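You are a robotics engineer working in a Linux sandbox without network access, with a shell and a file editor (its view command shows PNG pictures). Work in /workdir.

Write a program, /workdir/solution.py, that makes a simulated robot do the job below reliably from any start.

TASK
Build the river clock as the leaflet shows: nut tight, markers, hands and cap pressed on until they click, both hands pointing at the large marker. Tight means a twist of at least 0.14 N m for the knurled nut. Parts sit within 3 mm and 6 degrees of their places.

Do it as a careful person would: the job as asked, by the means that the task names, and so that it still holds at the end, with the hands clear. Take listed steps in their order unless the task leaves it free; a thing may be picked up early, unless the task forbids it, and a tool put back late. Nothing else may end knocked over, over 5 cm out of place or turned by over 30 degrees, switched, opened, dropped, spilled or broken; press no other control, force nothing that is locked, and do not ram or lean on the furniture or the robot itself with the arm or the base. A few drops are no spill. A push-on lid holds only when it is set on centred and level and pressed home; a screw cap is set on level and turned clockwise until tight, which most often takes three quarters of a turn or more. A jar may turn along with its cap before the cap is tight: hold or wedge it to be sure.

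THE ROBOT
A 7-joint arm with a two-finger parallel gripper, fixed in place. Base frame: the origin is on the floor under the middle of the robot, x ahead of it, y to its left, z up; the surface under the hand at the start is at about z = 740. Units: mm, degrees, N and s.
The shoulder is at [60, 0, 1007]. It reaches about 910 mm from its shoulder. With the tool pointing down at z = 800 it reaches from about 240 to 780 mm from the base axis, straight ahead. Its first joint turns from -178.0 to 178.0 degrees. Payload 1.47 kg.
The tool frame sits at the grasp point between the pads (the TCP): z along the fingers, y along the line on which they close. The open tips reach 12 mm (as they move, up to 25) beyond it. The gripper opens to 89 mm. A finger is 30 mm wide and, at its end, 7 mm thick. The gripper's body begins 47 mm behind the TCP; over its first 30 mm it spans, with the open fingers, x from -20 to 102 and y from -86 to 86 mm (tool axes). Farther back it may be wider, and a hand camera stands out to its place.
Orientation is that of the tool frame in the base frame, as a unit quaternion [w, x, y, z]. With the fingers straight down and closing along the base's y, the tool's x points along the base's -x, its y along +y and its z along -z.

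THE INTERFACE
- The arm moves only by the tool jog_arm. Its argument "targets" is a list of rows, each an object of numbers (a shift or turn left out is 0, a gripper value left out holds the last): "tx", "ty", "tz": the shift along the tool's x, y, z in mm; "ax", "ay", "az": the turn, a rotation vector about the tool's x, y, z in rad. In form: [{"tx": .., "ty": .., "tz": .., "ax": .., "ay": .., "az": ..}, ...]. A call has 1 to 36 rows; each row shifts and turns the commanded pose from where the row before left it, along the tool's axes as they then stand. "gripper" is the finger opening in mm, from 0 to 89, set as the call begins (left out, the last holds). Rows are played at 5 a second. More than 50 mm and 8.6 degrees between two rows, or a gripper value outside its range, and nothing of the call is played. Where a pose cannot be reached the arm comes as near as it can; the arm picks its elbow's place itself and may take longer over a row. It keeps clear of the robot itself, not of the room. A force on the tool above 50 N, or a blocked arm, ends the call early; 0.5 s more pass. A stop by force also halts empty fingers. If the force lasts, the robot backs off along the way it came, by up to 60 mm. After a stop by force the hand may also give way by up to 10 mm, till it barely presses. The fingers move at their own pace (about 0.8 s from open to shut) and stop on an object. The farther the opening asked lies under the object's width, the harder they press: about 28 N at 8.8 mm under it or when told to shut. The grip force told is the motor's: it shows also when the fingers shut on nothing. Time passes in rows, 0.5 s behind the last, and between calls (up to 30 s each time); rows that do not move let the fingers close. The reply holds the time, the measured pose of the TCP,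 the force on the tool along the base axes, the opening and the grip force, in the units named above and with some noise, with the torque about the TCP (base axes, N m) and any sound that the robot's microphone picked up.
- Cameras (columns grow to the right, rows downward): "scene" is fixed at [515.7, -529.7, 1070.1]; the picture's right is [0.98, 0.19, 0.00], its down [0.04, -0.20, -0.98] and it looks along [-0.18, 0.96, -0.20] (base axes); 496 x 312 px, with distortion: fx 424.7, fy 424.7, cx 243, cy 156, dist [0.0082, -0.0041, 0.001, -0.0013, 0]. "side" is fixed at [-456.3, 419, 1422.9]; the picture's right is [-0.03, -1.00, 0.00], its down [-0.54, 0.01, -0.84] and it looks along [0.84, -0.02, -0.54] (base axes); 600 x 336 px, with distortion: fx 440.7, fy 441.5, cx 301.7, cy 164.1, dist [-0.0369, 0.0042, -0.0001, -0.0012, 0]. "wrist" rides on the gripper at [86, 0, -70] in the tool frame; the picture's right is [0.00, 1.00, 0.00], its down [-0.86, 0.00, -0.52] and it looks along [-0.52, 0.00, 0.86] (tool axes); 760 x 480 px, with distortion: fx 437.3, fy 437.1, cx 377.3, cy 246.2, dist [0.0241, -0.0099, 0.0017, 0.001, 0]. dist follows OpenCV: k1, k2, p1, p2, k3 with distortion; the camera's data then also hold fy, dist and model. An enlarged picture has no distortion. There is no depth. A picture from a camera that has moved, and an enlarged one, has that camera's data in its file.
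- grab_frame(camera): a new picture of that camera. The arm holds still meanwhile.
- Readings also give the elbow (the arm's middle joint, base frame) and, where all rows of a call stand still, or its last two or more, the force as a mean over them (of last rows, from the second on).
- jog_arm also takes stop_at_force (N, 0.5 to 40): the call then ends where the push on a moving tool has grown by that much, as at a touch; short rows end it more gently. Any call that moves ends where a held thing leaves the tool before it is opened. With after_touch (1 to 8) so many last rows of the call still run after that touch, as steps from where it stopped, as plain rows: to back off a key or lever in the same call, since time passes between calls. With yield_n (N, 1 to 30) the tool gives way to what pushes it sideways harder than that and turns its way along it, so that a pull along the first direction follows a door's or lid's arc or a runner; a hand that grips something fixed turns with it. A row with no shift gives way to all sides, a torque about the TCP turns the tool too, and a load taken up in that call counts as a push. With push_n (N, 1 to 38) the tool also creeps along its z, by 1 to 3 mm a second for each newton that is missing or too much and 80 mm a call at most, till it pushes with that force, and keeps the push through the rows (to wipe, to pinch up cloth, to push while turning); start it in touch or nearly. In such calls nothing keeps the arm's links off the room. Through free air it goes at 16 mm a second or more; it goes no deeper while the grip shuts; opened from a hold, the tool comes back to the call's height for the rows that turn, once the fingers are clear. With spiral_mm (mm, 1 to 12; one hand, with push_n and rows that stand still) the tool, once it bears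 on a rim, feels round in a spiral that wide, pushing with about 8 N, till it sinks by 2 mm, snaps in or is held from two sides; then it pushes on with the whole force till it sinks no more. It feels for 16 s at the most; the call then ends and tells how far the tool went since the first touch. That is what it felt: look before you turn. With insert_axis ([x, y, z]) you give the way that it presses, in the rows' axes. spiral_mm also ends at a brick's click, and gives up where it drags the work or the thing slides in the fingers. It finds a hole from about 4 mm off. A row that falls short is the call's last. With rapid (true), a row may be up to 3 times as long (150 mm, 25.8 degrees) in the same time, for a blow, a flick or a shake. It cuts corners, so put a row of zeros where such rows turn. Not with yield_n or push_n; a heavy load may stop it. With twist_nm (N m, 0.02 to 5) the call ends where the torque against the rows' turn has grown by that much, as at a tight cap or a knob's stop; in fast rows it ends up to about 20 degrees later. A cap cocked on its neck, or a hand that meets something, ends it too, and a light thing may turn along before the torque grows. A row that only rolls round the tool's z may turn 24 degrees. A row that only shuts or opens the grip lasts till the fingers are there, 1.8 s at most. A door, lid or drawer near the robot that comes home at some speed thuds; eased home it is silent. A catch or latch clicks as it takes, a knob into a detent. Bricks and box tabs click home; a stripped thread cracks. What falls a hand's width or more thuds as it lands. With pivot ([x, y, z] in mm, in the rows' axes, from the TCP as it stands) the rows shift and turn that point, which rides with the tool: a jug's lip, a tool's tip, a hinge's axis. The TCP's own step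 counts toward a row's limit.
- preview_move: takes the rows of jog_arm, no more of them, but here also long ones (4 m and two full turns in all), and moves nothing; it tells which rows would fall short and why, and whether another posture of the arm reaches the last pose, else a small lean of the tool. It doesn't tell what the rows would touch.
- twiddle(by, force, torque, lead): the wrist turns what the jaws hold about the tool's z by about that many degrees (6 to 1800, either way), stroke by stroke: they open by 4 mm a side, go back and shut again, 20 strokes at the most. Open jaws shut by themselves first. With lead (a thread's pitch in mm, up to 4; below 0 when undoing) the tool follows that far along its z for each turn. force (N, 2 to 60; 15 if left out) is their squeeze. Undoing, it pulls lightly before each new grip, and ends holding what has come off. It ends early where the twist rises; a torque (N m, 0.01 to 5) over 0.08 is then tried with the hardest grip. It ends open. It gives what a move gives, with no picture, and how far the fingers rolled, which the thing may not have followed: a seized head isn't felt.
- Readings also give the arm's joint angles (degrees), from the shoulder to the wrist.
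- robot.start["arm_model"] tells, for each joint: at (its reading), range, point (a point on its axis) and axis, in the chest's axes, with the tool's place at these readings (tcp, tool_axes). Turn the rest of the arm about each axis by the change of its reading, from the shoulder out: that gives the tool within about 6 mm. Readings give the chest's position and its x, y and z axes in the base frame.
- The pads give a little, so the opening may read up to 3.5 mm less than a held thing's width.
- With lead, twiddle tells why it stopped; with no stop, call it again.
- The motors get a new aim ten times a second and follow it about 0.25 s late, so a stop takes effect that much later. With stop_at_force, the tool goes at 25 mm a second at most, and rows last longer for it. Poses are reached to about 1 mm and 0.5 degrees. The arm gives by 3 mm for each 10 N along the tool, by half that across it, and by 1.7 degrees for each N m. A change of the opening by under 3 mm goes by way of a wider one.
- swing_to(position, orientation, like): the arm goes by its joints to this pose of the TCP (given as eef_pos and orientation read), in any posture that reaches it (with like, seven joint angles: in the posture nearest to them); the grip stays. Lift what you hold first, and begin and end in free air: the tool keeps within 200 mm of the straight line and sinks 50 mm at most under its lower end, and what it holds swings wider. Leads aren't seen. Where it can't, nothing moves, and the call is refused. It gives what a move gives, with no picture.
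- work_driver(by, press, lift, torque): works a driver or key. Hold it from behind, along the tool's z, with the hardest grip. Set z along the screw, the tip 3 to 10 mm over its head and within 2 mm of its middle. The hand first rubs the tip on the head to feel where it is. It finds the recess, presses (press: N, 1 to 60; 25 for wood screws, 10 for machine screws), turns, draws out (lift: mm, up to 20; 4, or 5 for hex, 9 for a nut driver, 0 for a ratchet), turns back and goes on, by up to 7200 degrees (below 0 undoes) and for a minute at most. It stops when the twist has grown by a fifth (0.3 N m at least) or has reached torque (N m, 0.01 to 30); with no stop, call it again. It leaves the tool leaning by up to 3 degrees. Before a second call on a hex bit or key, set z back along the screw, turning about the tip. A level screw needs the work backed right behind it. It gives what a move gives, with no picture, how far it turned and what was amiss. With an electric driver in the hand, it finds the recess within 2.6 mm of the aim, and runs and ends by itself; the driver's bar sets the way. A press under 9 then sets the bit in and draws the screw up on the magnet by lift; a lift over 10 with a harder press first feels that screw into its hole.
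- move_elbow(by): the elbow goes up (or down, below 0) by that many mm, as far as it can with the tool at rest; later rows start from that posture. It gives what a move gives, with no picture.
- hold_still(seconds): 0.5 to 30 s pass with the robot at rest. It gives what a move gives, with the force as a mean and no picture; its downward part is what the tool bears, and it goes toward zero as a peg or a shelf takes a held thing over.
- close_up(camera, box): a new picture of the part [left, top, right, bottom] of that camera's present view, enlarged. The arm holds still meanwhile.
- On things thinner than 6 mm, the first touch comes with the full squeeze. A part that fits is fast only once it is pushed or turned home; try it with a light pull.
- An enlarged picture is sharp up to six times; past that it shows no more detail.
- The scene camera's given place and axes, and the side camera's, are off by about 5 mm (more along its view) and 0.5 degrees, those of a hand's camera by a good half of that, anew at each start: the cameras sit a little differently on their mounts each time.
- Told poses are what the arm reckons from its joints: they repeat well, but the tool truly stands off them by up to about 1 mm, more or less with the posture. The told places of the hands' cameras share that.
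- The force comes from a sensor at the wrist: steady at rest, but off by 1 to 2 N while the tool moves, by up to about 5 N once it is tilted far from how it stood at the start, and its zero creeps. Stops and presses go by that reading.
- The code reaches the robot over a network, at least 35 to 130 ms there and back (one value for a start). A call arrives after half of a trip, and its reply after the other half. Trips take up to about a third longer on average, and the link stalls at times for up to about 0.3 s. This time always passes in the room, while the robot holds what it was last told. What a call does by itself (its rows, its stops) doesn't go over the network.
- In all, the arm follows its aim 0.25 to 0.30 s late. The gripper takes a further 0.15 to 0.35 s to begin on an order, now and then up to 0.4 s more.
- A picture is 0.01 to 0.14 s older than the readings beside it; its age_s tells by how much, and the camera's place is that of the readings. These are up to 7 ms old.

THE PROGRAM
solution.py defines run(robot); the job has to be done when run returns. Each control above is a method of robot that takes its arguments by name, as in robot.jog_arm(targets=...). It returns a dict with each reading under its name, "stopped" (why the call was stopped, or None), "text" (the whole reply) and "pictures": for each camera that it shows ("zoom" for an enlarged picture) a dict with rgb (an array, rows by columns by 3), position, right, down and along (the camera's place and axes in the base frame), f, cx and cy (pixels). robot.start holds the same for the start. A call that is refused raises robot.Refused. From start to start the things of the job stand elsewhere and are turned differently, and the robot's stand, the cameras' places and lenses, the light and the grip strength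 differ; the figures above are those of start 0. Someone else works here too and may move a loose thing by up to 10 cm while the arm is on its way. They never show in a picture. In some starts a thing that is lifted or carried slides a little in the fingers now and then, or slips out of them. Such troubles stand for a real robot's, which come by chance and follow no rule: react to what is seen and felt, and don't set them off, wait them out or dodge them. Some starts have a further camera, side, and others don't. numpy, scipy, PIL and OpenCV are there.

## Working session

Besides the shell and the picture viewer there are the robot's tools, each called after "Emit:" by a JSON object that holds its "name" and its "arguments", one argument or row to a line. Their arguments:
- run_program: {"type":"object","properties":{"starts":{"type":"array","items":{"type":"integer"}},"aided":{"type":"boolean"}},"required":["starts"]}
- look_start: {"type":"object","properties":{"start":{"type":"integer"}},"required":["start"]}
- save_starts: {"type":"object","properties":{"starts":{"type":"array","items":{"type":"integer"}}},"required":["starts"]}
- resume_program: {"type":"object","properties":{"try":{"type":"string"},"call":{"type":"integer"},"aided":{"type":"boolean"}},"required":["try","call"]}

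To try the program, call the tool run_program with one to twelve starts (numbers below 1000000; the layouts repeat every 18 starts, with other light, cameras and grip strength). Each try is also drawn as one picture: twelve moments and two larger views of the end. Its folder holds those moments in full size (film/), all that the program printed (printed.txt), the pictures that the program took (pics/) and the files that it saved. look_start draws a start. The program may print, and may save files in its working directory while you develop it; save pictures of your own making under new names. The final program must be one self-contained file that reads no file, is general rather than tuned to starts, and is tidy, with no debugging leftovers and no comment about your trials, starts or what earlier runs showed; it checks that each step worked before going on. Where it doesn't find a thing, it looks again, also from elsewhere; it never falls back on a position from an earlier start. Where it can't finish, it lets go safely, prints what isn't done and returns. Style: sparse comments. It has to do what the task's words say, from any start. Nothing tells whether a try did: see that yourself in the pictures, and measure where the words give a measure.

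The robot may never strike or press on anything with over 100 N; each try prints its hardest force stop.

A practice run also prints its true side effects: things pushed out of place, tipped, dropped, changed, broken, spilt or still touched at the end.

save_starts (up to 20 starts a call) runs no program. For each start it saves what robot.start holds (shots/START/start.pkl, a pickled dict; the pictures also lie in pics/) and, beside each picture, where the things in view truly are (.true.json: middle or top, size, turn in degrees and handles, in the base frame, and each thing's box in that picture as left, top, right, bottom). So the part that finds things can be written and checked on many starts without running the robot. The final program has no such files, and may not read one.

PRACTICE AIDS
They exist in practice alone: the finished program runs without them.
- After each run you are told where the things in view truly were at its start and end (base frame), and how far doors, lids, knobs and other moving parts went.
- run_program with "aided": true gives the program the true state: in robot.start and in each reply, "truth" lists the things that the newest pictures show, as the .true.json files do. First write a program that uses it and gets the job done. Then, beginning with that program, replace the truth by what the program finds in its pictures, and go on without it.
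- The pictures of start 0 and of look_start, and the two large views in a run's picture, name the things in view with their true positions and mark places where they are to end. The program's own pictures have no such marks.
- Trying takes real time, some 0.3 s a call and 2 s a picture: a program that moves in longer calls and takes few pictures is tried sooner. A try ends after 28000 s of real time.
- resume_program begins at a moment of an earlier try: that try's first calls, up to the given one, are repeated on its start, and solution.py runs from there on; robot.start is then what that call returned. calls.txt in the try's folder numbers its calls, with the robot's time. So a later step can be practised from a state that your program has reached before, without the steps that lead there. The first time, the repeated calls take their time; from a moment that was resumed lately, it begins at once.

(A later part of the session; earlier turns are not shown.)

```bash
cd /workdir/src; cat e_arm.py g_face.py z_dbg.py z_drop.py z_exp.py
```

```text
def upright(yaw, lean=0.):
    """Tool pointing down with its camera toward yaw; lean swings the fingers toward that side."""
    return rot_z(yaw) @ np.diag([1., -1., -1.]) @ rot([0, 1, 0], lean)


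def yaw_and_lean(axes):
    yaw = bearing(axes[:, 1]) + 90
    return yaw, math.degrees(math.atan2(axes[:, 2] @ heading(yaw), -axes[2, 2]))


def sideways(yaw, dip, side):
    """Tool pointing along yaw, dipped, closing up and down; camera on its left (side 1) or right."""
    z = heading(yaw) * math.cos(math.radians(dip)) - UP * math.sin(math.radians(dip))
    x = side * heading(yaw + 90)
    return np.array([x, np.cross(z, x), z]).T


class Kinematics:
    def __init__(self, start):
        model = start['arm_model']
        chest, origin = np.array(start['chest axes'], float).T, np.array(start['chest position'], float)
        self.zero, self.limits = np.array(model['at'], float), np.array(model['range'], float)
        self.points = np.array(model['point']) @ chest.T + origin
        self.axes = unit(np.array(model['axis']) @ chest.T)
        self.tcp = chest @ model['tcp'] + origin
        self.tool = Rotation.from_matrix(chest @ np.array(model['tool_axes']).T).as_matrix()
        self.cross = [np.cross(np.eye(3), a) for a in self.axes]
        self.shoulder = self.points[1]

    def forward(self, joints):
        turn, shift, points, axes = np.eye(3), np.zeros(3), np.zeros((7, 3)), np.zeros((7, 3))
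        for i, a in enumerate(np.radians(joints - self.zero)):
            points[i], axes[i], k = turn @ self.points[i] + shift, turn @ self.axes[i], self.cross[i]
            turn = turn @ (np.eye(3) + math.sin(a) * k + (1 - math.cos(a)) * k @ k)
            shift = points[i] - turn @ self.points[i]
        return turn @ self.tcp + shift, turn @ self.tool, points, axes

    def solve(self, pos, axes, seed):
        """Joint angles near the seed with the elbow up, or None."""
        joints = np.array(seed, float)
        for step in range(45):
            p, r, points, directions = self.forward(joints)
            error = np.r_[(pos - p) / 300, Rotation.from_matrix(axes @ r.T).as_rotvec()]
            if step > 8 and np.abs(error).max() < 1e-3:
                return joints
            jac = np.vstack([np.cross(directions, p - points).T / 300, directions.T])
            inverse = jac.T @ np.linalg.inv(jac @ jac.T + 1e-4 * np.eye(6))
            change = inverse @ error
            if step < 12:
                change -= (np.eye(7) - inverse @ jac)[2] * math.radians(joints[2]) * .7
            change *= min(1., .4 / max(np.abs(change).max(), 1e-9))
            joints = np.clip(joints + np.degrees(change), self.limits[:, 0] + 6, self.limits[:, 1] - 6)
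        return None

    def azimuth(self, pos):
        return bearing(pos - self.shoulder)

    def posture(self, pos, axes):
        azimuth = self.azimuth(pos - 200 * axes[:, 2])
        if abs(axes[2, 1]) < .5:
            return self.solve(pos, axes, [azimuth, 10, 0, 100, 0, 60, wrap(azimuth - yaw_and_lean(axes)[0])])
        across = wrap(bearing(axes[:, 2]) - azimuth)
        side = np.sign(np.cross(axes[:, 2], axes[:, 0])[2])
        return self.solve(pos, axes, [azimuth, 30, 0, 130, math.copysign(180 - abs(across), across), 75, 80 * side])

    def margin(self, poses):
        """How far the joints stay from their limits and from a stretched elbow along a path."""
        joints, least = self.posture(*poses[0]), 99
        for pose in poses[1:]:
            before, joints = joints, None if joints is None else self.solve(*pose, joints)
            if joints is None or np.abs(joints - before).max() > 45:
                return -1
            least = min(least, *(joints - self.limits[:, 0]), *(self.limits[:, 1] - joints), joints[3] - 30)
        return least

    def reaches(self, pos, axes):
        return self.posture(pos + 20 * heading(self.azimuth(pos)), axes) is not None


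class Arm:
    def __init__(self, robot):
        self.robot, self.kin = robot, Kinematics(robot.start)
        self.mount = np.zeros(6)
        self.sounds = ''
        self.read(robot.start)
        self.aim = self.pos, self.axes
        self.zero()
        self.lens = self.look()
        self.lens_place = (self.lens.pos - self.pos) @ self.axes, self.axes.T @ self.lens.axes

    def read(self, reply):
        w, x, y, z = reply['orientation']
        self.pos, self.axes = np.array(reply['eef_pos'], float), Rotation.from_quat([x, y, z, w]).as_matrix()
        self.force = np.array(reply.get('mean force', reply['wrist_force']), float)
        self.torque = np.array(reply['torque'], float)
        self.width, self.joints = reply['grip_width'], np.array(reply['joint angles'], float)
        self.sounds += str(reply.get('heard') or '')
        self.reply = reply

    def zero(self):
        """Count forces and sounds from now."""
        self.unloaded, self.sounds = (self.force, self.torque), ''

    @property
    def push(self):
        return self.force[2] - self.unloaded[0][2]

    @property
    def twist(self):
        return self.torque[2] - self.unloaded[1][2]

    def snapped(self):
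        return self.sounds.rfind('snap') > self.sounds.rfind('pop')

    def rows(self, poses, step, turn):
        rows, (p, r) = [], self.aim
        for pos, axes in poses:
            spin = Rotation.from_matrix(r.T @ axes).as_rotvec()
            n = max(1, math.ceil(max(np.linalg.norm(pos - p) / step, np.degrees(np.linalg.norm(spin)) / turn)))
            for _ in range(n):
                rows.append(dict(zip(('tx', 'ty', 'tz', 'ax', 'ay', 'az'), map(float, np.r_[(pos - p) @ r, spin] / n))))
                r = r @ Rotation.from_rotvec(spin / n).as_matrix()
            p = pos
        return rows, (np.array(p, float), r)

    def jog(self, poses, step=45., turn=8.5, rest=0, **options):
        """Straight lines through the poses; False if the arm stopped or fell short."""
        rows, self.aim = self.rows(poses, step, turn)
        rows += [{'tx': 0.}] * rest
        for first in range(0, len(rows), 36):
            self.read(self.robot.jog_arm(targets=rows[first:first + 36], **options))
            if self.reply['stopped'] or 'out of reach' in self.reply['text']:
                self.aim = self.pos, self.axes
                return False
        return True

    def feel(self, poses, force, step=4., **options):
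        """Go down through the poses until something lasting is in the way; gives how far short the tool stays."""
        self.zero()
        end = poses[-1][0][2]
        for _ in range(3):
            before = self.pos[2]
            ahead = [pose for pose in poses[:-1] if pose[0][2] < before] + poses[-1:]
            if (self.jog(ahead, step, stop_at_force=force, **options) or 'force' not in str(self.reply['stopped'])
                    or self.push > 1.5 or before - self.pos[2] < 1 or self.pos[2] < end + 3.5):
                break
        return self.pos[2] - end

    def can_follow(self, poses):
        reply = self.robot.preview_move(targets=self.rows(poses, 500, 90)[0])
        return 'every row is in reach' in reply['text']

    def roll(self, angle, lead=0., turn=24., **options):
        """Turn about the fingers, anticlockwise from above, following a thread of that pitch."""
        pos, axes = self.aim
        poses = [(pos - axes[:, 2] * lead * angle * s / 360, axes @ rot_z(-angle * s)) for s in np.linspace(0, 1, 1 + math.ceil(abs(angle) / 23.5))[1:]]
        return self.jog(poses, turn=turn, **options)

    def true_up(self):
        """In free air: let the reckoned aim follow the readings, as the robot's own aim drifts from it."""
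        pos, axes = self.aim
        self.aim = pos + .7 * (self.pos - pos), Rotation.from_rotvec(.4 * Rotation.from_matrix(self.axes @ axes.T).as_rotvec()).as_matrix() @ axes

    def move(self, pos, axes=None, **options):
        return self.jog([(np.array(pos, float), self.aim[1] if axes is None else axes)], **options)

    def rise(self, height, **options):
        return self.move(self.aim[0] + height * UP, **options)

    def grip(self, width, rest=1):
        self.jog([], rest=rest, gripper=float(np.clip(width, 0, 89)))
        return self.width

    def swing(self, pos, axes):
        joints = self.kin.posture(pos, axes)
        if joints is None:
            return False
        x, y, z, w = Rotation.from_matrix(axes).as_quat()
        try:
            self.read(self.robot.swing_to(position=[float(v) for v in pos], orientation=[float(v) for v in (w, x, y, z)],
                                          like=[float(v) for v in joints]))
        except self.robot.Refused:
            return False
        self.aim = self.pos, self.axes
        return not self.reply['stopped']

    def look(self):
        return View(self.robot.grab_frame(camera='wrist')['pictures']['wrist'], (self.pos, self.axes, self.width), self.mount)

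    def close_up(self, point, half):
        """Enlarged picture that holds a ball of that radius round the point."""
        lens = self.lens
        lens.told = self.pos + self.axes @ self.lens_place[0], self.axes @ self.lens_place[1]
        lens.correct(self.mount)
        span = np.minimum(np.array([lens.size[0] / lens.size[1], 1.]) * half * lens.scale(point), lens.size / 2)
        centre = np.clip(lens.project(point), span, lens.size - span)
        return self.enlarge(centre, span)

    def enlarge(self, centre, span):
        reply = self.robot.close_up(camera='wrist', box=[int(round(v)) for v in np.r_[centre - span, centre + span]])
        return View(reply['pictures']['zoom'], (self.pos, self.axes, self.width), self.mount)


class Pinch:
    """A hold on the face's rim from the side; angle is round the face, and the fingers point a little past its middle."""

    def __init__(self, angle, side):
        self.angle, self.side, self.out = angle, side, heading(angle)
        aside = 12 * side * heading(angle - 90)
        self.edge = aside + self.out * min(84., (74 + aside[1]) / max(-self.out[1], .1))
        self.hold = self.pose(np.zeros(3), np.eye(3))

    def pose(self, pos, axes, dip=0., width=14., back=0., gap=0.):
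        """Tool pose with the lower pad under the rim of a face at that pose."""
        tool = axes @ sideways(self.angle + 180, dip, self.side)
        up = tool[:, 1] * self.side
        return pos + axes @ (self.edge + back * self.out) + up * (width / 2 - gap) + tool[:, 2] * (21 - tip_reach(width)), tool

    def carrying(self, pos, axes):
        return pos + axes @ self.hold[0], axes @ self.hold[1]

    def tipped(self, face, tilt, slide):
        """The face's pose when this side is raised: it pivots on the far edge of its rest and slides away."""
        edge = self.edge @ rot_z(REST_TURN)
        normal, reach = (heading(0), 48) if abs(edge[0]) / 48 > abs(edge[1]) / 60 else (heading(90), 60)
        away = face.axes @ rot_z(REST_TURN) @ normal * -np.sign(normal @ edge)
        pivot, turn = face.pos + UP + reach * away, rot(np.cross(UP, away), tilt)
        return pivot + turn @ (-reach * away - face.axes @ self.out * slide), turn @ face.axes

    def picking(self, face):
        """Poses to come down, slide under the rim, lift it, close in, and raise the face."""
        def lifted(tilt, dip, width, **more):
            return self.pose(*self.tipped(face, tilt, tilt), dip - tilt, width, **more)

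        before, tool = lifted(0, 32, 36, back=40, gap=2)
        last = lifted(12, 14.5, 22)
        return ([(before + 130 * UP, tool), (before + 25 * UP, tool)], [(before, tool), lifted(0, 32, 36, gap=2)],
                [lifted(tilt, 32 - 2 * tilt, 36) for tilt in (0, 2, 4, 6, 8)], [last],
                [(last[0] + 20 * UP, last[1]), self.pose(at_height(face.pos, 845), face.axes, back=-12)])

    def placing(self, shaft, axes):
        """Poses to thread the face on, tilted so that the knuckles stay high, and to slip out from under it."""
        over, *thread = [self.carrying(shaft + height * UP, axes @ rot(np.cross(self.out, UP), tilt))
                         for height, tilt in ((76, 0), (60, 6), (50, 9), (42.5, 9))]
        yaw = bearing(over[1][:, 2])
        return [over], thread, [(thread[-1][0] + rise * UP - back * heading(yaw), sideways(yaw, dip, self.side))
                                for rise, dip, back in ((1, 14, 15), (-2, 17, 25), (3, 17, 40), (95, 17, 46))]


def rim_gradients(views, angles, slopes):
    """Changes of tone along and across the rim, on a fan of rays in the plane of the pinch; later views take over."""
    rays = np.stack(np.broadcast_arrays(np.sin(angles)[:, None], slopes, np.cos(angles)[:, None]), -1) @ views[0].tool[1].T
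    gradients = np.zeros((2, *rays.shape), np.float32)
    for view in views:
        pixels = view.project(view.pos + 100 * rays)
        seen = view.inside(pixels, 4)
        gradients[:, seen] = np.array(np.gradient(view.sample(pixels, view.tone), axis=(0, 1)))[:, seen]
    return gradients


def sight_rim(views, pos, axes):
    """The pose of a pinched face near the given one, from how thick its rim looks and from the marks on it."""
    tool, angles, slopes = views[0].tool[1], np.arange(-1.04, -.02, .0008), np.arange(-.12, .12, .0005)
    along, across = rim_gradients(views, angles, slopes)

    def strength(gradient, size):
        return np.linalg.norm(ndimage.uniform_filter1d(gradient, size, axis=0), axis=-1) ** .5

    left, marks, right = (strength(along[:, np.abs(slopes - s) < .015].mean(1), 3) for s in (-.1, 0, .1))
    x, z, turn = (a.ravel() for a in np.meshgrid(np.arange(-9, 7, .4), np.arange(-6, 15, .4), np.arange(-10, 10.1, .4)))
    # Places in the plane are complex numbers: the tool's z and x, from the camera.
    plane = tool[:, 2] + 1j * tool[:, 0]
    centre, flat = (pos - views[0].pos) @ plane + z + 1j * x, -axes[:, 1] @ plane * np.exp(1j * np.radians(turn))
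    score = -.1 * (turn / 10) ** 2
    bands, halves = np.flatnonzero((angles > -.56) & (angles < -.1))[::25], np.arange(.035, .08, .0001)
    lines = np.arange(-.04, .04, .00025)[:, None, None] + halves[:, None] * np.array([-1, -.893, .893, 1])
    for angle, edges in zip(angles[bands], strength(across, 15)[bands]):
        c, n = centre * np.exp(-1j * angle), flat * np.exp(-1j * angle)
        to_flat = (n.real < -.2) * ((c * n.conj()).real + 73.2) / np.minimum(n.real, -.2)
        depth = np.maximum(c.real - np.sqrt(np.maximum(84.2 ** 2 - c.imag ** 2, 0)), to_flat)
        score += np.interp(7.05 / depth, halves, np.interp(lines, slopes, edges).mean(2).max(0)) * 20 / len(bands)
    for mark in (3.8, 28.6, 180.7, 211.7, 240.5, 299.5):
        out = flat * np.exp(1j * math.radians(mark - 270) * (axes[:, 2] @ tool[:, 1]))
        score += np.interp(np.angle(centre + 85 * out), angles, marks, 0, 0) * ((centre * out.conj()).real < -100)
    for side in (-1, 1):
        out = np.exp(1j * (np.angle(centre) + side * np.arccos(-85 / np.abs(centre))))
        cut = np.abs(np.angle(out / flat)) < math.radians(29.5)
        corner = np.max([side * np.angle(centre + 85 * flat * np.exp(1j * math.radians(a))) for a in (-29.5, 29.5)], 0)
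        score += 2 * np.interp(np.where(cut, side * corner, np.angle(centre + 85 * out)), angles, np.minimum(marks - np.minimum(left, right), .2), 0, 0)
    best = score.argmax()
    return pos + tool @ [x[best], 0, z[best]], rot(tool[:, 1], turn[best]) @ axes
import builtins, pickle, sys, time as _time
_log = open('log.txt', 'w')
_STD = ('time','eef_pos','orientation','wrist_force','torque','grip_width','grip_force','joint angles','elbow','chest position','chest axes','mean force',"joints allow a turn about the tool's z of")
np.set_printoptions(precision=2, suppress=True, linewidth=200)
JOINTS = True
def log(*a):
    builtins.print(*a, file=_log); _log.flush()
def _f(v, n=1): return ','.join('%.*f' % (n, x) for x in v)
def short(l):
    return l.replace('the force on the tool changed by as much as was asked', 'TOUCH').replace("; the commanded pose now lies on the row's line, as far along as the tool got", '')
_read = Arm.read; CALLS = [-1]
def _traced(a, r):
    _read(a, r); CALLS[0] += 1
    fr = sys._getframe(1); names = []
    while fr and len(names) < 3 and fr.f_code.co_name not in ('run', '<module>'):
        if fr.f_code.co_name not in ('jog', 'move', 'rise', 'wrapped'): names.append(fr.f_code.co_name)
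        fr = fr.f_back
    d = (a.pos - a.aim[0]).round(1) if hasattr(a, 'aim') else ''
    log(' #%d %.0f' % (CALLS[0], r['time']), '<'.join(names[:2]), _f(a.pos), 'y%.1f,%.1f' % tuple(wrap(np.array(yaw_and_lean(a.axes)))), 'd', _f(d), 'F', _f(a.force), 'T', _f(a.torque, 2), 'w', r['grip_width'], round(r['grip_force']),
        *(['j', _f(r['joint angles'], 0)] if JOINTS else []), *[short(l) for l in r['text'].split('\n') if l.split(':')[0] not in _STD])
Arm.read = _traced
TRUTH = {}
class _Spy:
    def __init__(self, robot): self.r = robot; self.start = robot.start; self.Refused = robot.Refused
    def __getattr__(self, name):
        def call(**k):
            r = getattr(self.r, name)(**k)
            if name == 'preview_move': CALLS[0] += 1; log('preview', r['text'][:600].replace('\n', ' | '), list(r))
            if name in ('grab_frame', 'close_up'): CALLS[0] += 1; TRUTH['last'] = r.get('truth', [])
            return r
        return call
_init = Arm.__init__
Arm.__init__ = lambda self, robot: _init(self, _Spy(robot))
def pack(v):
    return dict(pic=dict(rgb=v.rgb.astype(np.uint8), position=v.told[0], right=v.told[1][:, 0], down=v.told[1][:, 1], along=v.told[1][:, 2], f=v.f[0], fy=v.f[1], cx=v.c[0], cy=v.c[1], dist=v.dist), tool=v.tool)
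_kept = open('keep.pkl', 'wb')
def keep(name, bench, views, **more):
    pickle.dump(dict(name=name, views=[pack(v) for v in views], mount=bench.arm.mount, colour=bench.colour, truth=TRUTH.get('last'),
                     things=[(t.kind, t.pos, t.axes, t.fitted) for t in bench.things], **more), _kept); _kept.flush()
def spy(bench, P, half, cam='scene'):
    robot = bench.arm.robot
    v = View(robot.start['pictures'][cam] if cam in robot.start['pictures'] else robot.grab_frame(camera=cam)['pictures'][cam], None, np.zeros(6))
    u = v.project(np.array(P, float)); h = half * v.scale(np.array(P, float)); w = h * v.size[0] / v.size[1]
    return View(robot.close_up(camera=cam, box=[int(max(0, u[0] - w)), int(max(0, u[1] - h)), int(min(v.size[0], u[0] + w)), int(min(v.size[1], u[1] + h))])['pictures']['zoom'], None, np.zeros(6))
def show_things(b):
    for t in b.things: log('   ', t.kind, _f(t.pos), 'yaw %.1f' % t.yaw, '' if t.standing else 'AXIS ' + _f(t.axes[:, 2], 2), 'fitted' * t.fitted)
def after(cls, name, then):
    f = getattr(cls, name)
    def wrapped(self, *a, **k):
        t = _time.process_time(); r = f(self, *a, **k); then(self, r, _time.process_time() - t, *a, **k); return r
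    setattr(cls, name, wrapped)
NAMES = {'face': 'clock face', 'movement': 'clock movement', 'nut': 'knurled nut', 'cap': 'center cap', 'small marker': 'small hour marker', 'large marker': 'large hour marker'}
def true_near(kind, pos):
    T = [t for t in TRUTH.get('last') or [] if t['name'] == NAMES.get(kind, kind)]
    if not T: return ''
    t = min(T, key=lambda t: np.linalg.norm(np.array(t['centre']) - pos))
    p = np.array(t['centre'], float) - {'hour hand': 15, 'minute hand': 22, 'face': 5.5}.get(kind, 0) * heading(t['yaw'] + 90); p[2] = t['foot_top_z'][0]
    return 'TRUE-est %s yaw %s tilt %s' % (_f(p - pos), t['yaw'], t['tilt'])
def _tilt(axes): return math.degrees(math.acos(min(1, abs(axes[2, 2]))))
after(Bench, 'map_parts', lambda b, r, t, s: (log('parts %.1fs' % t), show_things(b), keep('survey', b, s.views)))
after(Bench, 'fit_dots', lambda b, r, t, f, s, **a: (log('* face', r, _f(f.pos, 2), '%.2f' % f.yaw, [len(x[1]) for x in s], true_near('face', f.pos), *(['mount', _f(b.arm.mount, 3)] if a else []))))
after(Handler, 'locate', lambda b, r, t, th, v: (log('* locate', r, th.kind, _f(th.pos), '%.1f' % th.yaw, 'axis', _f(th.axes[:, 2]), true_near(th.kind, th.pos)), keep('locate ' + th.kind, b, v, guess=(th.pos, th.axes))))
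def _hold(b, r, t):
    a, h = b.arm, b.held; pos = a.pos + a.axes @ h.pos
    log('* hold', h.kind, _f(h.pos), 'slide,turn', _f(r), true_near(h.kind, pos))
    keep('hold ' + h.kind, b, LAST[-1:], held=(h.pos, h.axes))
after(Handler, 'sight_hold', _hold)
LAST = []
def _enl(a, r, t, *k): LAST[:] = [r]
after(Arm, 'enlarge', _enl)
_fit_edges = fit_edges; FITS = []
def fit_edges(*a, **k):
    r = _fit_edges(*a, **k); FITS[:] = FITS[-5:] + [r]; return r
def _sight(b, r, t, pinch):
    a = b.arm; axes = a.axes @ pinch.hold[1].T; p = a.pos - axes @ pinch.hold[0]; p0, a0 = pinch.pose(np.zeros(3), np.eye(3))
    log('* held face', pinch.angle, pinch.side, 'offset', _f((p - a.pos) @ a.axes + p0 @ a0), 'yaw %.1f' % bearing(axes[:, 0]), true_near('face', p), 'shaft', _f(r[0] - b.one('movement').pos), 'ray', _f(r[1]))
after(Job, 'sight_held_face', _sight)
after(Job, 'look_at_shaft', lambda b, r, t, *a: log('* shaft', _f(b.one('movement').pos, 2), '%.2f' % FITS[-1].share, true_near('movement', b.one('movement').pos)))
after(Job, 'is_seated', lambda b, r, t, kind, foot, yaw=None: log('* seated', r, kind, _f(FITS[-1].pos - foot), '%.1f' % wrap(bearing(FITS[-1].axes[:, 0]) - (yaw or 0)), '%.2f' % FITS[-1].share, true_near(kind, foot)))
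after(Job, 'washer_is_on', lambda b, r, t: log('* washer on', r, '%.2f' % FITS[-1].share))
after(Job, 'nut_height', lambda b, r, t: log('* nut height', r))
after(Job, 'tighten', lambda b, r, t, y: log('* twist %.3f' % r))
after(Handler, 'take', lambda b, r, t, th, g: log('* took', th.kind, _f(g.pos), 'yaw %.0f lean %d w %.0f/%.0f' % g[1:5]))
after(Job, 'rank_pinches', lambda b, r, t: log('* pinches %.1fs' % t, [(p.angle, p.side) for p, _ in r[:8]]))
after(Handler, 'lower', lambda b, r, t, *a, **k: log('* lowered %.1f' % r, b.arm.sounds))
after(Job, 'prepare', lambda b, r, t: log('* jig', _f(b.one('jig').pos, 2), '%.2f' % b.one('jig').yaw))
def print(*a): log("!!", *a)
_close_ups = Bench.close_ups
def _cu(b, *a):
    v = _close_ups(b, *a); name = sys._getframe(1).f_code.co_name
    if name != 'look_closely': keep(name, b, v)
    return v
Bench.close_ups = _cu
import random
_rng = random.Random(); _done = set(); _STEP = ['']
_jog0 = Arm.jog
def _jog(a, poses, *k, **o):
    fr = sys._getframe(1)
    if fr.f_code.co_name == 'go' and fr.f_back.f_code.co_name == 'lower' and _STEP[0] not in _done and len(poses) > 3 and (DROP is None or _STEP[0] in DROP):
        _done.add(_STEP[0])
        _rng.seed(repr(a.pos.round(0)) + SALT)
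        n = _rng.randint(1, len(poses) - 1); rows, aim = a.rows(poses, o.get('step', 45.), 8.5); n = _rng.randint(0, len(rows) - 1)
        if n: a.read(a.robot.jog_arm(targets=rows[:n]))
        a.read(a.robot.jog_arm(targets=rows[n:] + [{'tx': 0.}] * 3, gripper=a.width + 12)); a.aim = a.pos, a.axes
        log('* DROPPED', _STEP[0], n, len(rows)); a.grip(0)
        raise Trouble('dropped')
    return _jog0(a, poses, *k, **o)
Arm.jog = _jog
_persist = Job.persist
def _p(b, name, step):
    _STEP[0] = name
    try: _persist(b, name, step); log('* STEP OK', name)
    except Trouble as t:
        log('* STEP FAILED', name, t)
        if name in ('movement', 'face'): raise
        b.get_free()
Job.persist = _p
def _truth(b, r, t):
    for x in TRUTH.get('last') or []:
        if x['tilt'] > 3 and x['name'] != 'leaflet': log('* tilted', x['name'], x['centre'], x['tilt'], x['foot_top_z'])
after(Bench, 'survey', _truth)
DROP = None; SALT = ''
Job.attempts = 4
JOINTS = False
def run(robot):
    b = Job(robot); a = b.arm
    a.mount = np.array([1.381, 0.198, -2.246, -0.145, 0.144, 0.313])
    b.things = [Thing('jig', [378.6,349.7,751.4], rot_z(-45)), Thing('face', [378.9,349.4,770], rot_z(-46)), Thing('movement', [378.6,349.7,751.35], rot_z(-45))]
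    b.colour = bench_colour(a.look())
    def tr(tag):
        a.look(); log('* ', tag, [(t['name'], t['centre'], t['yaw'], t['tilt']) for t in TRUTH['last'] if t['name'] in ('hour hand', 'clock face', 'clock movement')])
    tr('start')
    foot = np.array([378.6, 349.7, 797.2]); yaw = 66 - 22.5
    b.go(foot + (45 + tip_reach(15)) * UP, upright(yaw), width=27)
    a.move(foot + (3.5 + tip_reach(15)) * UP, step=8, rest=2)
    a.zero(); a.grip(0, rest=2); tr('gripped')
    for k in range(8):
        a.roll(-3, rest=1); tr('rolled %d twist %.2f' % (-3 * k - 3, a.twist))
    a.grip(25); tr('open'); a.grip(0, rest=2)
    for k in range(5):
        a.rise(1.2, rest=1); log('* pull %.1f' % a.push)
    tr('pulled')
    for k in range(6):
        a.rise(-1.4, rest=1); log('* push %.1f' % a.push)
    a.rise(2, rest=1); a.grip(25); a.rise(40); tr('end')
```

```bash
cd /workdir/src; cat f_bench.py; cat lab.py ed.py l.sh show.py
```

```text
Grasp = namedtuple('Grasp', 'pos yaw lean width opening squeeze', defaults=[0])


def find_dot(view, point):
    """Pixel of the white dot within a few mm of the point, or None."""
    offsets = grid((0, 0), 5, .25, 0)
    radius = apart(offsets, 0)
    for attempt in range(3):
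        pixels = view.project(point + offsets)
        if not view.inside(pixels).all():
            return None
        patch = view.sample(pixels, view.rgb).min(2)
        if attempt == 0:
            point = point + offsets[np.unravel_index(cv2.GaussianBlur(patch, (0, 0), 6).argmax(), patch.shape)]
            continue
        high, low = np.median(patch[radius < 1.3]), np.median(patch[(radius > 3.7) & (radius < 5)])
        if high < 1.2 * low + 2:
            return None
        weight = ramp((patch - low) / (high - low), .3, .7) * (radius < 4)
        point = point + (weight[..., None] * offsets).sum((0, 1)) / weight.sum()
    return view.project(point) if 14 < weight.sum() / 16 < 27 else None


class Bench:
    """What stands where, and how the arm gets about among it."""

    def __init__(self, robot):
        self.arm = Arm(robot)
        self.things = []
        self.held = None
        self.colour = None
        self.free = np.zeros((0, 3))
        self.surveys = 0
        self.blanks = []

    def one(self, kind):
        return next((t for t in self.things if t.kind == kind), None)

    def hull(self, width):
        points = tool_points(width)
        if self.held is None:
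            return points
        shape = SHAPES[self.held.kind]
        load = np.vstack([shell(*[(-shape.width / 2, shape.width / 2)] * 2, (0, shape.height), 10), *(lump[::3] for lump in shape.lumps)])
        if self.held.kind in HANDS:
            load = np.vstack([load, line((0, 0, 0), (55, 0, 0), 8)[:, :3]])
        return np.vstack([points, self.held.pos + load @ self.held.axes.T])

    def clearance(self, pos, axes, width, skip=(), floor=0.):
        """Level distance from the gripper to the things that it reaches down to; it may just touch the floor."""
        points = pos + tool_points(width) @ axes.T
        points[np.abs(points[:, 2] - floor - .5) < 2.5, 2] = floor + 3
        distance, depth = gaps([t for t in self.things if t not in skip], points)
        return np.where(depth > -1.5, distance, 99).min()

    def floor(self, points):
        supports = [t for t in self.things if t.kind in ('jig', 'block', 'face')]
        flat = np.reshape(points, (-1, 3))
        distance, depth = gaps(supports, flat)
        return np.where(distance < 0, depth + flat[:, 2:], TABLE).max(1).reshape(np.shape(points)[:-1])

    def go(self, pos, axes, width=None, margin=11., skip=None):
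        """Travel as low as the things on the way allow, turning the way that the wrist can."""
        arm, (start, turn) = self.arm, self.arm.aim
        (yaw, lean), (yaw_end, lean_end) = yaw_and_lean(turn), yaw_and_lean(axes)
        azimuth, azimuth_end = arm.kin.azimuth(start), arm.kin.azimuth(pos)
        spin = azimuth_end - azimuth + wrap(yaw_end - azimuth_end) - wrap(yaw - azimuth)
        rows = max(1, math.ceil(apart(pos, start) / (20 if self.held else 40)), math.ceil(math.hypot(spin, lean_end - lean) / 8.4))
        poses = [(start + (pos - start) * s, upright(yaw + spin * s, lean + (lean_end - lean) * s)) for s in np.linspace(0, 1, 3 * rows + 1)]
        hull, lows = self.hull(max(arm.width, width or 0)), []
        for p, r in poses:
            points = p + hull @ r.T
            distance, depth = gaps([t for t in self.things if t is not skip or apart(p, pos) > 12], points)
            lows.append(p[2] + max(np.where(distance < margin, depth, -999).max(), TABLE - points[:, 2].min()) + margin)
        lows = ndimage.maximum_filter1d(np.array(lows), 7)
        lows = np.minimum(np.maximum.accumulate(lows), np.maximum.accumulate(lows[::-1])[::-1])
        route = [(at_height(p, max(min(start[2], pos[2]) if self.held else p[2], low)), r) for (p, r), low in zip(poses, lows)][::3]
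        route = route[:1] * (2 if route[0][0][2] > start[2] + 2 else 0) + route[1:]
        if route[-1][0][2] > pos[2] + 2:
            route.append(route[-1])
        options = {} if width is None else {'gripper': float(width)}
        if not arm.jog(route + [(pos, axes)], step=25 if self.held else 45, rest=1, **options):
            raise Trouble(f'the arm stopped on its way: {arm.reply["stopped"] or "out of reach"}')
        arm.true_up()

    def swing_is_clear(self, joints, pos, axes, width):
        goal = self.arm.kin.posture(pos, axes)
        if goal is None:
            return False
        for s in np.linspace(0, 1, 25):
            p, r, _, _ = self.arm.kin.forward(joints + (goal - joints) * s)
            points = p + self.hull(width) @ r.T
            if points[:, 2].min() < TABLE + 90 or any(touches(t, points, 35) for t in self.things):
                return False
        return True

    def change_posture(self, pos, axes, width=None):
        """Swing to a pose with the wrist set another way, high up and away from the leaflet."""
        arm, jig = self.arm, self.one('jig')
        start, turn = arm.aim
        for height, back in ((930, 0), (960, 50), (1000, 100), (1060, 60), (1100, 130), (1150, 0)):
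            before, after = (at_height(p - back * jig.axes[:, 1], max(p[2], height)) for p in (start, pos))
            joints = arm.kin.solve(before, turn, arm.joints)
            if joints is not None and self.swing_is_clear(joints, after, axes, arm.width) and arm.kin.margin([(after, axes), (pos, axes)]) > 5:
                options = {} if width is None else {'gripper': float(width)}
                if arm.move(before, **options) and arm.swing(after, axes) and arm.move(pos, axes, rest=1):
                    arm.true_up()
                    return True
        return False

    def go_to_look(self, pos, axes, width):
        """Near its shoulder the arm may drift into a mirrored posture, in which its readings are off; that is undone."""
        self.go(pos, axes, width)
        if abs(self.arm.joints[2]) > 70:
            self.change_posture(pos, axes)

    def viewpoint(self, target, yaw, lean, distance):
        """Pose that has the target in the middle of the picture, or as nearly as the arm reaches."""
        axes, (place, turn) = upright(yaw, lean), self.arm.lens_place
        pos = target - axes @ (place + distance * turn[:, 2])
        for _ in range(20):
            if self.arm.kin.reaches(pos, axes):
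                break
            pos = pos - 15 * heading(self.arm.kin.azimuth(pos))
        return pos, axes

    def overhead(self, target, yaw):
        return self.viewpoint(at_height(target, TABLE), yaw, 31, 500)

    def find_jig(self):
        arm = self.arm
        azimuth = arm.kin.azimuth(arm.pos)
        arm.move(at_height(arm.pos, 1130), gripper=89.)
        for turn in (15, 45, 75, -15, -45, 105, -75, 135, -105):
            centre = arm.kin.shoulder + 500 * heading(azimuth + turn)
            if abs(azimuth + turn) < 140 and arm.swing(*self.overhead(centre, azimuth + turn)):
                view = arm.look()
                score, pos, yaw = Survey([view]).find(PATTERNS['jig'], at_height(centre, 756), 400, 6.)
                if score > .7:
                    self.colour = bench_colour(view)
                    self.things.append(Thing('jig', at_height(pos, TABLE + 12), rot_z(yaw)))
                    return
        raise Trouble('the jig is not in sight')

    def survey(self):
        """Look over the whole bench, each time from other places."""
        jig, views = self.one('jig'), []
        x, y = ((0, 0), (70, -70), (-70, 70))[self.surveys % 3]
        self.surveys += 1
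        for along in (370, 120, -140):
            self.go_to_look(*self.overhead(jig.spot(along + x, y), jig.yaw + 90), 89)
            views.append(self.arm.look())
        self.map_fixtures(Survey(views))
        if not self.arm.mount.any() and self.one('face'):
            self.calibrate()
            for view in views:
                view.correct(self.arm.mount)
            self.map_fixtures(Survey(views), ('jig', 'leaflet', 'block'))
        self.map_parts(Survey(views))

    def map_fixtures(self, survey, kinds=('jig', 'leaflet', 'face', 'block')):
        # kind: height of what is seen, height of the foot, grid step, least score
        searches = {'jig': (16, 12, 6, .7), 'leaflet': (0, 0, 6, .72), 'face': (38, 24, 6, .55), 'block': (17, 0, 6, .4)}
        for kind in kinds:
            known, (seen, foot, step, least) = self.one(kind), searches[kind]
            if known and known.fitted:
                continue
            centre = at_height(self.one('jig').spot(0 if kind == 'jig' else 70, 0), TABLE + seen)
            score, pos, yaw = survey.find(PATTERNS[kind], centre, {'jig': 30, 'leaflet': 330}.get(kind, 520), step)
            if known and kind == 'face':
                yaw = known.yaw + wrap(yaw - known.yaw, 180)
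            if score > least:
                self.things = [t for t in self.things if t is not known] + [Thing(kind, at_height(pos, TABLE + foot), rot_z(yaw))]

    def map_parts(self, survey):
        before = [t for t in self.things if t.kind in SHAPES and not t.fitted]
        self.things = [t for t in self.things if t not in before]
        jig = self.one('jig')
        points = grid(jig.spot(70, 0), 520, 2., TABLE)
        points[..., 2] = self.floor(points) + 8
        bare = ndimage.maximum_filter(points[..., 2], 9) < TABLE + 9
        top = survey.bench_top(points)
        screws_and_posts = [jig.spot(*spot) for a, b in CORNERS for spot in ((88 * a, 2.5 + 85.5 * b), (50 * a, 50 * b))]
        allowed = ndimage.maximum_filter(top, 11) & np.all([apart(points, spot) > 9 for spot in screws_and_posts], 0)

        def metal(t):
            return np.maximum(shiny(t), pale(t) * bare)

        def exclude(thing, margin):
            allowed[gaps([thing], points.reshape(-1, 3))[0].min(1).reshape(allowed.shape) < margin] = False

        def add(kind, place, yaw=0.):
            self.things.append(Thing(kind, at_height(place, self.floor(place)), rot_z(yaw)))
            exclude(self.things[-1], 9 if kind == 'movement' else 5)

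        for thing in self.things:
            if thing.kind == 'leaflet':
                x, y, _ = np.moveaxis((points - thing.pos) @ thing.axes, 2, 0)
                allowed &= (y < -8) | (np.abs(x) > 222 + y / 4)
            elif thing.kind in ('face', 'rest') and not thing.fitted:
                exclude(thing, 9)
            elif thing.kind == 'movement':
                allowed &= apart(points, thing.pos) > 20
            elif thing.kind in SHAPES:
                exclude(thing, 4)
        for blank in self.blanks:
            allowed &= apart(points, blank) > 8
        for _, place in [] if self.one('movement') else survey.peaks(PATTERNS['dark'], points, allowed & ndimage.minimum_filter(top, 15), .55, 20, 1):
            score, square, yaw = survey.find(PATTERNS['movement'], place + 10 * UP, 24, 4.)
            add('movement', square if score > .6 else place, yaw)
        nut = Pattern(20, 1, [(metal, band(6.5, 10.5), 1), (metal, band(0, 3), -.5), (metal, band(15, 19), -1)])
        stud = Pattern(20, 1, [(metal, band(0, 5.5), 1), (metal, band(11, 15), -1), (wooden, band(13, 19), .3)])
        raised = points[..., 2] - 8 - TABLE
        for kind, pattern, where, least in (('washer', PATTERNS['washer'], True, .7), ('washer', PATTERNS['washer'], raised == 17, .25),
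                                            ('washer', PATTERNS['washer'], True, .45), ('nut', nut, True, .42)):
            for _, place in [] if self.one(kind) else survey.peaks(pattern, points, allowed & where, least, 20, 1):
                add(kind, place)
        hubs = survey.peaks(PATTERNS['hub'], points, allowed & (np.abs(raised - 14) > 6), .25, 14, 7)
        matches = [(*survey.find(PATTERNS[kind], hub - 4 * UP, 2, 2.), kind) for _, hub in hubs for kind in HANDS if not self.one(kind)]
        for score, place, yaw, kind in sorted(matches, key=lambda m: -m[0]):
            if score > .45 and not self.one(kind) and all(gaps([t], place[None])[0].min() > 4 for t in self.things if t.kind in HANDS):
                add(kind, place, yaw)
        washer = self.one('washer')
        if washer and not washer.fitted and washer.pos[2] == TABLE + 17:
            washer.pos = survey.near(PATTERNS['washer'], at_height(washer.pos, TABLE + 28), 6, 1., [0])[1] - 2 * UP
        wanted = 5 - sum(t.kind in STUDS for t in self.things)
        for rank, (score, place) in enumerate(survey.peaks(stud, points, allowed, .45, 13, wanted + 2)):
            same = [t for t in before if t.kind in STUDS and apart(t.middle, place) < 5]
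            if rank < wanted or score > .75:
                self.things += same[:1] or [Thing('stud', at_height(place, self.floor(place)))]
        coarse = points[::4, ::4]
        self.free = coarse[ndimage.uniform_filter(survey.shares([bench], coarse)[0], 11) > .9] - 8 * UP

    def sight_dots(self, view, face):
        """The face's dots that the picture shows, as places on the face and pixels."""
        _, top, yaw = Survey([view], self.colour).near(PATTERNS['dots'], face.spot(0, 0, 14), 14, 1., face.yaw + np.arange(-12, 12.1, 1.5))
        pixels = [find_dot(view, top + dot @ rot_z(yaw).T) for dot in DOTS]
        seen = [k for k, p in enumerate(pixels) if p is not None]
        if len(seen) < 4:
            return []
        face.pos, face.axes = top - 14 * UP, rot_z(yaw)
        return [(view, DOTS[seen], np.array([pixels[k] for k in seen]))]

    def fit_dots(self, face, sights, free_mount=False):
        """Fit the face's pose, and the camera's mount if it is free, to sighted dots; False if they don't agree."""
        top, scale = face.spot(0, 0, 14), free_mount * np.array([8, 8, 8, .8, .8, .8])

        def misfit(x):
            for view, _, _ in sights:
                view.correct(self.arm.mount + scale * x[4:])
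            return np.concatenate([(view.project(top + x[:3] + dots @ rot_z(face.yaw + x[3]).T) - pixels).ravel()
                                   for view, dots, pixels in sights] + [x[2:3] * (1 if free_mount else .3), x[4:]])

        fit = least_squares(misfit, np.zeros(10), loss='soft_l1', f_scale=.3)
        if not sights or np.percentile(np.abs(fit.fun[:-7]), 80) > .7:
            return False
        face.pos, face.axes = face.pos + fit.x[:3], rot_z(face.yaw + fit.x[3])
        self.arm.mount = self.arm.mount + scale * fit.x[4:]
        return True

    def calibrate(self):
        """Find how the hand camera sits from views of the face's dots, and which side of the face is the flat."""
        face, sights = self.one('face'), []
        azimuth = self.arm.kin.azimuth(face.pos)
        for turn, aside in ((125, 0), (0, -75), (0, 75), (-125, 0), (-60, 0), (60, 0)):
            target = face.spot(0, 0, 14) + aside * heading(azimuth - 90) - abs(aside) / 3 * heading(azimuth)
            self.go_to_look(*self.viewpoint(target, azimuth + turn, 0, 230), 89)
            sights += self.sight_dots(self.arm.look(), face)
            if len(sights) >= 4 and self.fit_dots(face, sights, free_mount=True):
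                survey = Survey([s[0] for s in sights], self.colour)
                scores = [survey.near(PATTERNS['twelve'], face.spot(0, 0, 14), 1, 1., [face.yaw + turn])[0] for turn in (0, 180)]
                face.axes = rot_z(face.yaw + 180 * np.argmax(scores))
                return
        raise Trouble('the dots on the face cannot be made out')

    def plan_grasp(self, thing, yaws=None, tips=None, leans=(0, 12, 22, 32, 42), offsets=(0, -7, 7), corner=-12.5, whole=None):
        """The reachable grasp with the most room round the fingers, upright where that is possible."""
        shape, kin = SHAPES[thing.kind], self.arm.kin
        azimuth, current = kin.azimuth(thing.pos), yaw_and_lean(self.arm.aim[1])[0]
        yaws = azimuth + np.arange(-135, 136, 7.5) if yaws is None else [y for y in yaws if abs(wrap(y - azimuth)) < 150]
        low, tips = thing.middle[2] - (shape.width if thing.lies else shape.height) / 2, shape.tips if tips is None else tips
        floor = self.floor(thing.middle)
        for lean in leans:
            options = []
            for yaw, offset in product(yaws, offsets if lean == 0 or thing.kind in ('movement', 'bush') else [corner]):
                axes = upright(yaw, lean)
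                width = shape.height if thing.lies and abs(axes[:, 1] @ thing.axes[:, 2]) > .7 else shape.width
                height = max(tips, min(tips, 2) + (15 + offset) * math.sin(math.radians(lean))) + .7
                pos = at_height(thing.middle, low + height) - axes @ [offset, 0, tip_reach(width)]
                for gap in (13, 7):
                    room = self.clearance(pos, axes, width + gap, [thing, whole], floor)
                    cost = abs(wrap(yaw - azimuth)) / 120 + abs(wrap(yaw - current)) / 240 + abs(offset) / 4 + (gap < 10)
                    if room > -1:
                        options.append((min(room, 4.5) - cost, Grasp(pos, yaw, lean, width, width + gap)))
                    if room > 4.5:
                        break
            for _, grasp in sorted(options, key=lambda o: -o[0])[:12]:
                axes = upright(grasp.yaw, lean)
                if kin.reaches(grasp.pos, axes) and kin.reaches(grasp.pos + 55 * UP, axes):
                    return grasp
        return None

    def has_in_view(self, pos, axes, target):
        place, turn = self.arm.lens_place
        right, down, along = ((target - pos) @ axes - place) @ turn
        return abs(right) < .5 * along and -.3 * along < down < .1 * along

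    def close_ups(self, target, yaw, lean, distance, half, width):
        """Enlarged pictures of the target from two sides, the last with the camera toward yaw if there is room."""
        current, azimuth = yaw_and_lean(self.arm.aim[1])[0], self.arm.kin.azimuth(target)
        side = math.copysign(1, wrap(current - azimuth) - wrap(yaw - azimuth))
        poses = []
        for turn in np.array([0, 70, -70, 40, -40, 100, -100]) * side:
            leans = [0, lean / 2, lean] if poses else [lean]
            options = ((tilt, self.viewpoint(target, yaw + turn, tilt, distance + more)) for tilt in leans for more in (0, 40, 90))
            if len(poses) < 2 and abs(wrap(yaw - azimuth) + turn) < 155:
                poses += islice((pose for tilt, pose in options
                                 if self.clearance(*pose, width) > 8 and (tilt == lean or self.has_in_view(*pose, target))), 1)
        if not poses:
            raise Trouble('there is no room for a close look')
        views = []
        for pose in poses[::-1]:
            self.go_to_look(*pose, width)
            views.append(self.arm.close_up(target, half))
        return views
import time, pickle, glob, sys
for f in ('a_core','b_edge','c_map','d_parts','e_arm','f_bench','g_face','h_hand','h_job'):
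    if glob.glob('/workdir/src/%s.py'%f): exec(compile(open('/workdir/src/%s.py'%f).read(),f,'exec'))
sys.path.append('/workdir/dev')
from data import survey as old_survey, truth as old_truth
from viz import tile
np.set_printoptions(precision=1,suppress=True,linewidth=200)
def sviews(s,keys=('s0','s1','s2')):
    S=old_survey(s)
    return [View(S[k],(np.array(S[k]['tcp']),np.array(S[k]['R']),88.7),np.zeros(6)) for k in keys]
def start(s): return pickle.load(open(f'/workdir/shots/{s}/start.pkl','rb'))
def foot(t):
    p=np.array(t['centre'],float); p[2]=t['foot_top_z'][0]
    return p-{'hour hand':15,'minute hand':22,'clock face':5.5}.get(t['name'],0)*heading(t['yaw']+90)
def rundir(r):
    g=sorted(glob.glob('/workdir/runs/*' if r is None else '/workdir/runs/%s'%r)); return g[-1]
def kept(r=None):
    f=open(rundir(r)+'/keep.pkl','rb'); out=[]
    while True:
        try: k=pickle.load(f)
        except Exception: return out
        out.append(k)
def views_of(k): return [View(v['pic'],v['tool'],k['mount'] if v['tool'] is not None else np.zeros(6)) for v in k['views']]
def small(rgb,w,text='',gamma=.7):
    im=(255*(np.asarray(rgb)[...,::-1]/255.)**gamma).astype(np.uint8)
    im=cv2.resize(im,(w,int(w*im.shape[0]/im.shape[1])),interpolation=cv2.INTER_AREA); cv2.putText(im,text,(4,14),0,.5,(0,255,255),1); return im
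def drawn(v,edges,colour=(0,255,0)):
    im=v.rgb.astype(np.uint8).copy()
    for u in v.project(edges[:,:3]): cv2.circle(im,(int(u[0]*8),int(u[1]*8)),12,colour,-1,cv2.LINE_AA,3)
    return im
def bench_of(k,s=0):
    b=(Job if 'Job' in globals() else Bench).__new__(Job if 'Job' in globals() else Bench); b.things=[]; b.colour=k['colour']; b.held=None; b.surveys=1
    for kind,p,a,f in k['things']: t=Thing(kind,p,a); t.fitted=f; b.things.append(t)
    return b
import json
def pic_view(run,n,width=6,mount=np.zeros(6)):
    f=sorted(glob.glob(rundir(run)+'/pics/%s*.png'%n))[-1]; p=json.load(open(f[:-4]+'.json')); p['rgb']=cv2.imread(f)[...,::-1]
    v=View(p,None,mount); axes=v.told[1]@np.array([[0,1,0],[-.856,0,-.517],[-.517,0,.856]])
    v.tool=(v.told[0]-axes@[86,0,-70],axes,width); return v
def sub(f,a,b):
    s=open(f).read(); assert s.count(a)==1,(f,a,s.count(a)); open(f,'w').write(s.replace(a,b))
def method(f,name,text,indent='    '):
    """replace a def (method or function) by text"""
    import re
    s=open(f).read(); m=re.search(r'^%sdef %s\(.*?(?=^\n*%s\S|^\n*\S|\Z)'%(indent,name,'' if False else indent+'(?=def |@)' if indent else ''),s[0:],re.S|re.M) if False else None
    lines=s.split('\n'); i=[k for k,l in enumerate(lines) if l.startswith(indent+'def '+name+'(')]; assert len(i)==1,(name,i); i=i[0]; j=i+1
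    while j<len(lines) and (not lines[j].strip() or lines[j].startswith(indent+' ')): j+=1
    while not lines[j-1].strip(): j-=1
    open(f,'w').write('\n'.join(lines[:i]+(text.strip('\n').split('\n') if text else [])+lines[j+(0 if text else 1):]))
#!/bin/bash
cd /workdir; d=$(ls -d runs/* | tail -1); echo $d; cut -c1-${1:-200} $d/log.txt
from lab import *
a=sys.argv[1:]; o=dict(cols=3,w=520,run=None,gamma=.7)
while a and '=' in a[0]:
    k,v=a.pop(0).split('='); o[k]=v if k=='run' else eval(v)
K=kept(o['run']); ims=[]
for n in a:
    if n[0].isdigit(): ims.append(small(cv2.imread(sorted(glob.glob(rundir(o['run'])+'/pics/%s*.png'%n))[-1])[...,::-1],o['w'],n,o['gamma']))
    else:
        name,_,idx=n.partition(':'); ks=[k for k in K if k['name'].startswith(name)]
        for k in (ks if not idx else [ks[int(idx)]]): ims+=[small(v['pic']['rgb'],o['w'],k['name'],o['gamma']) for v in k['views']]
cv2.imwrite('/workdir/m1.png',tile(ims,o['cols']))
```

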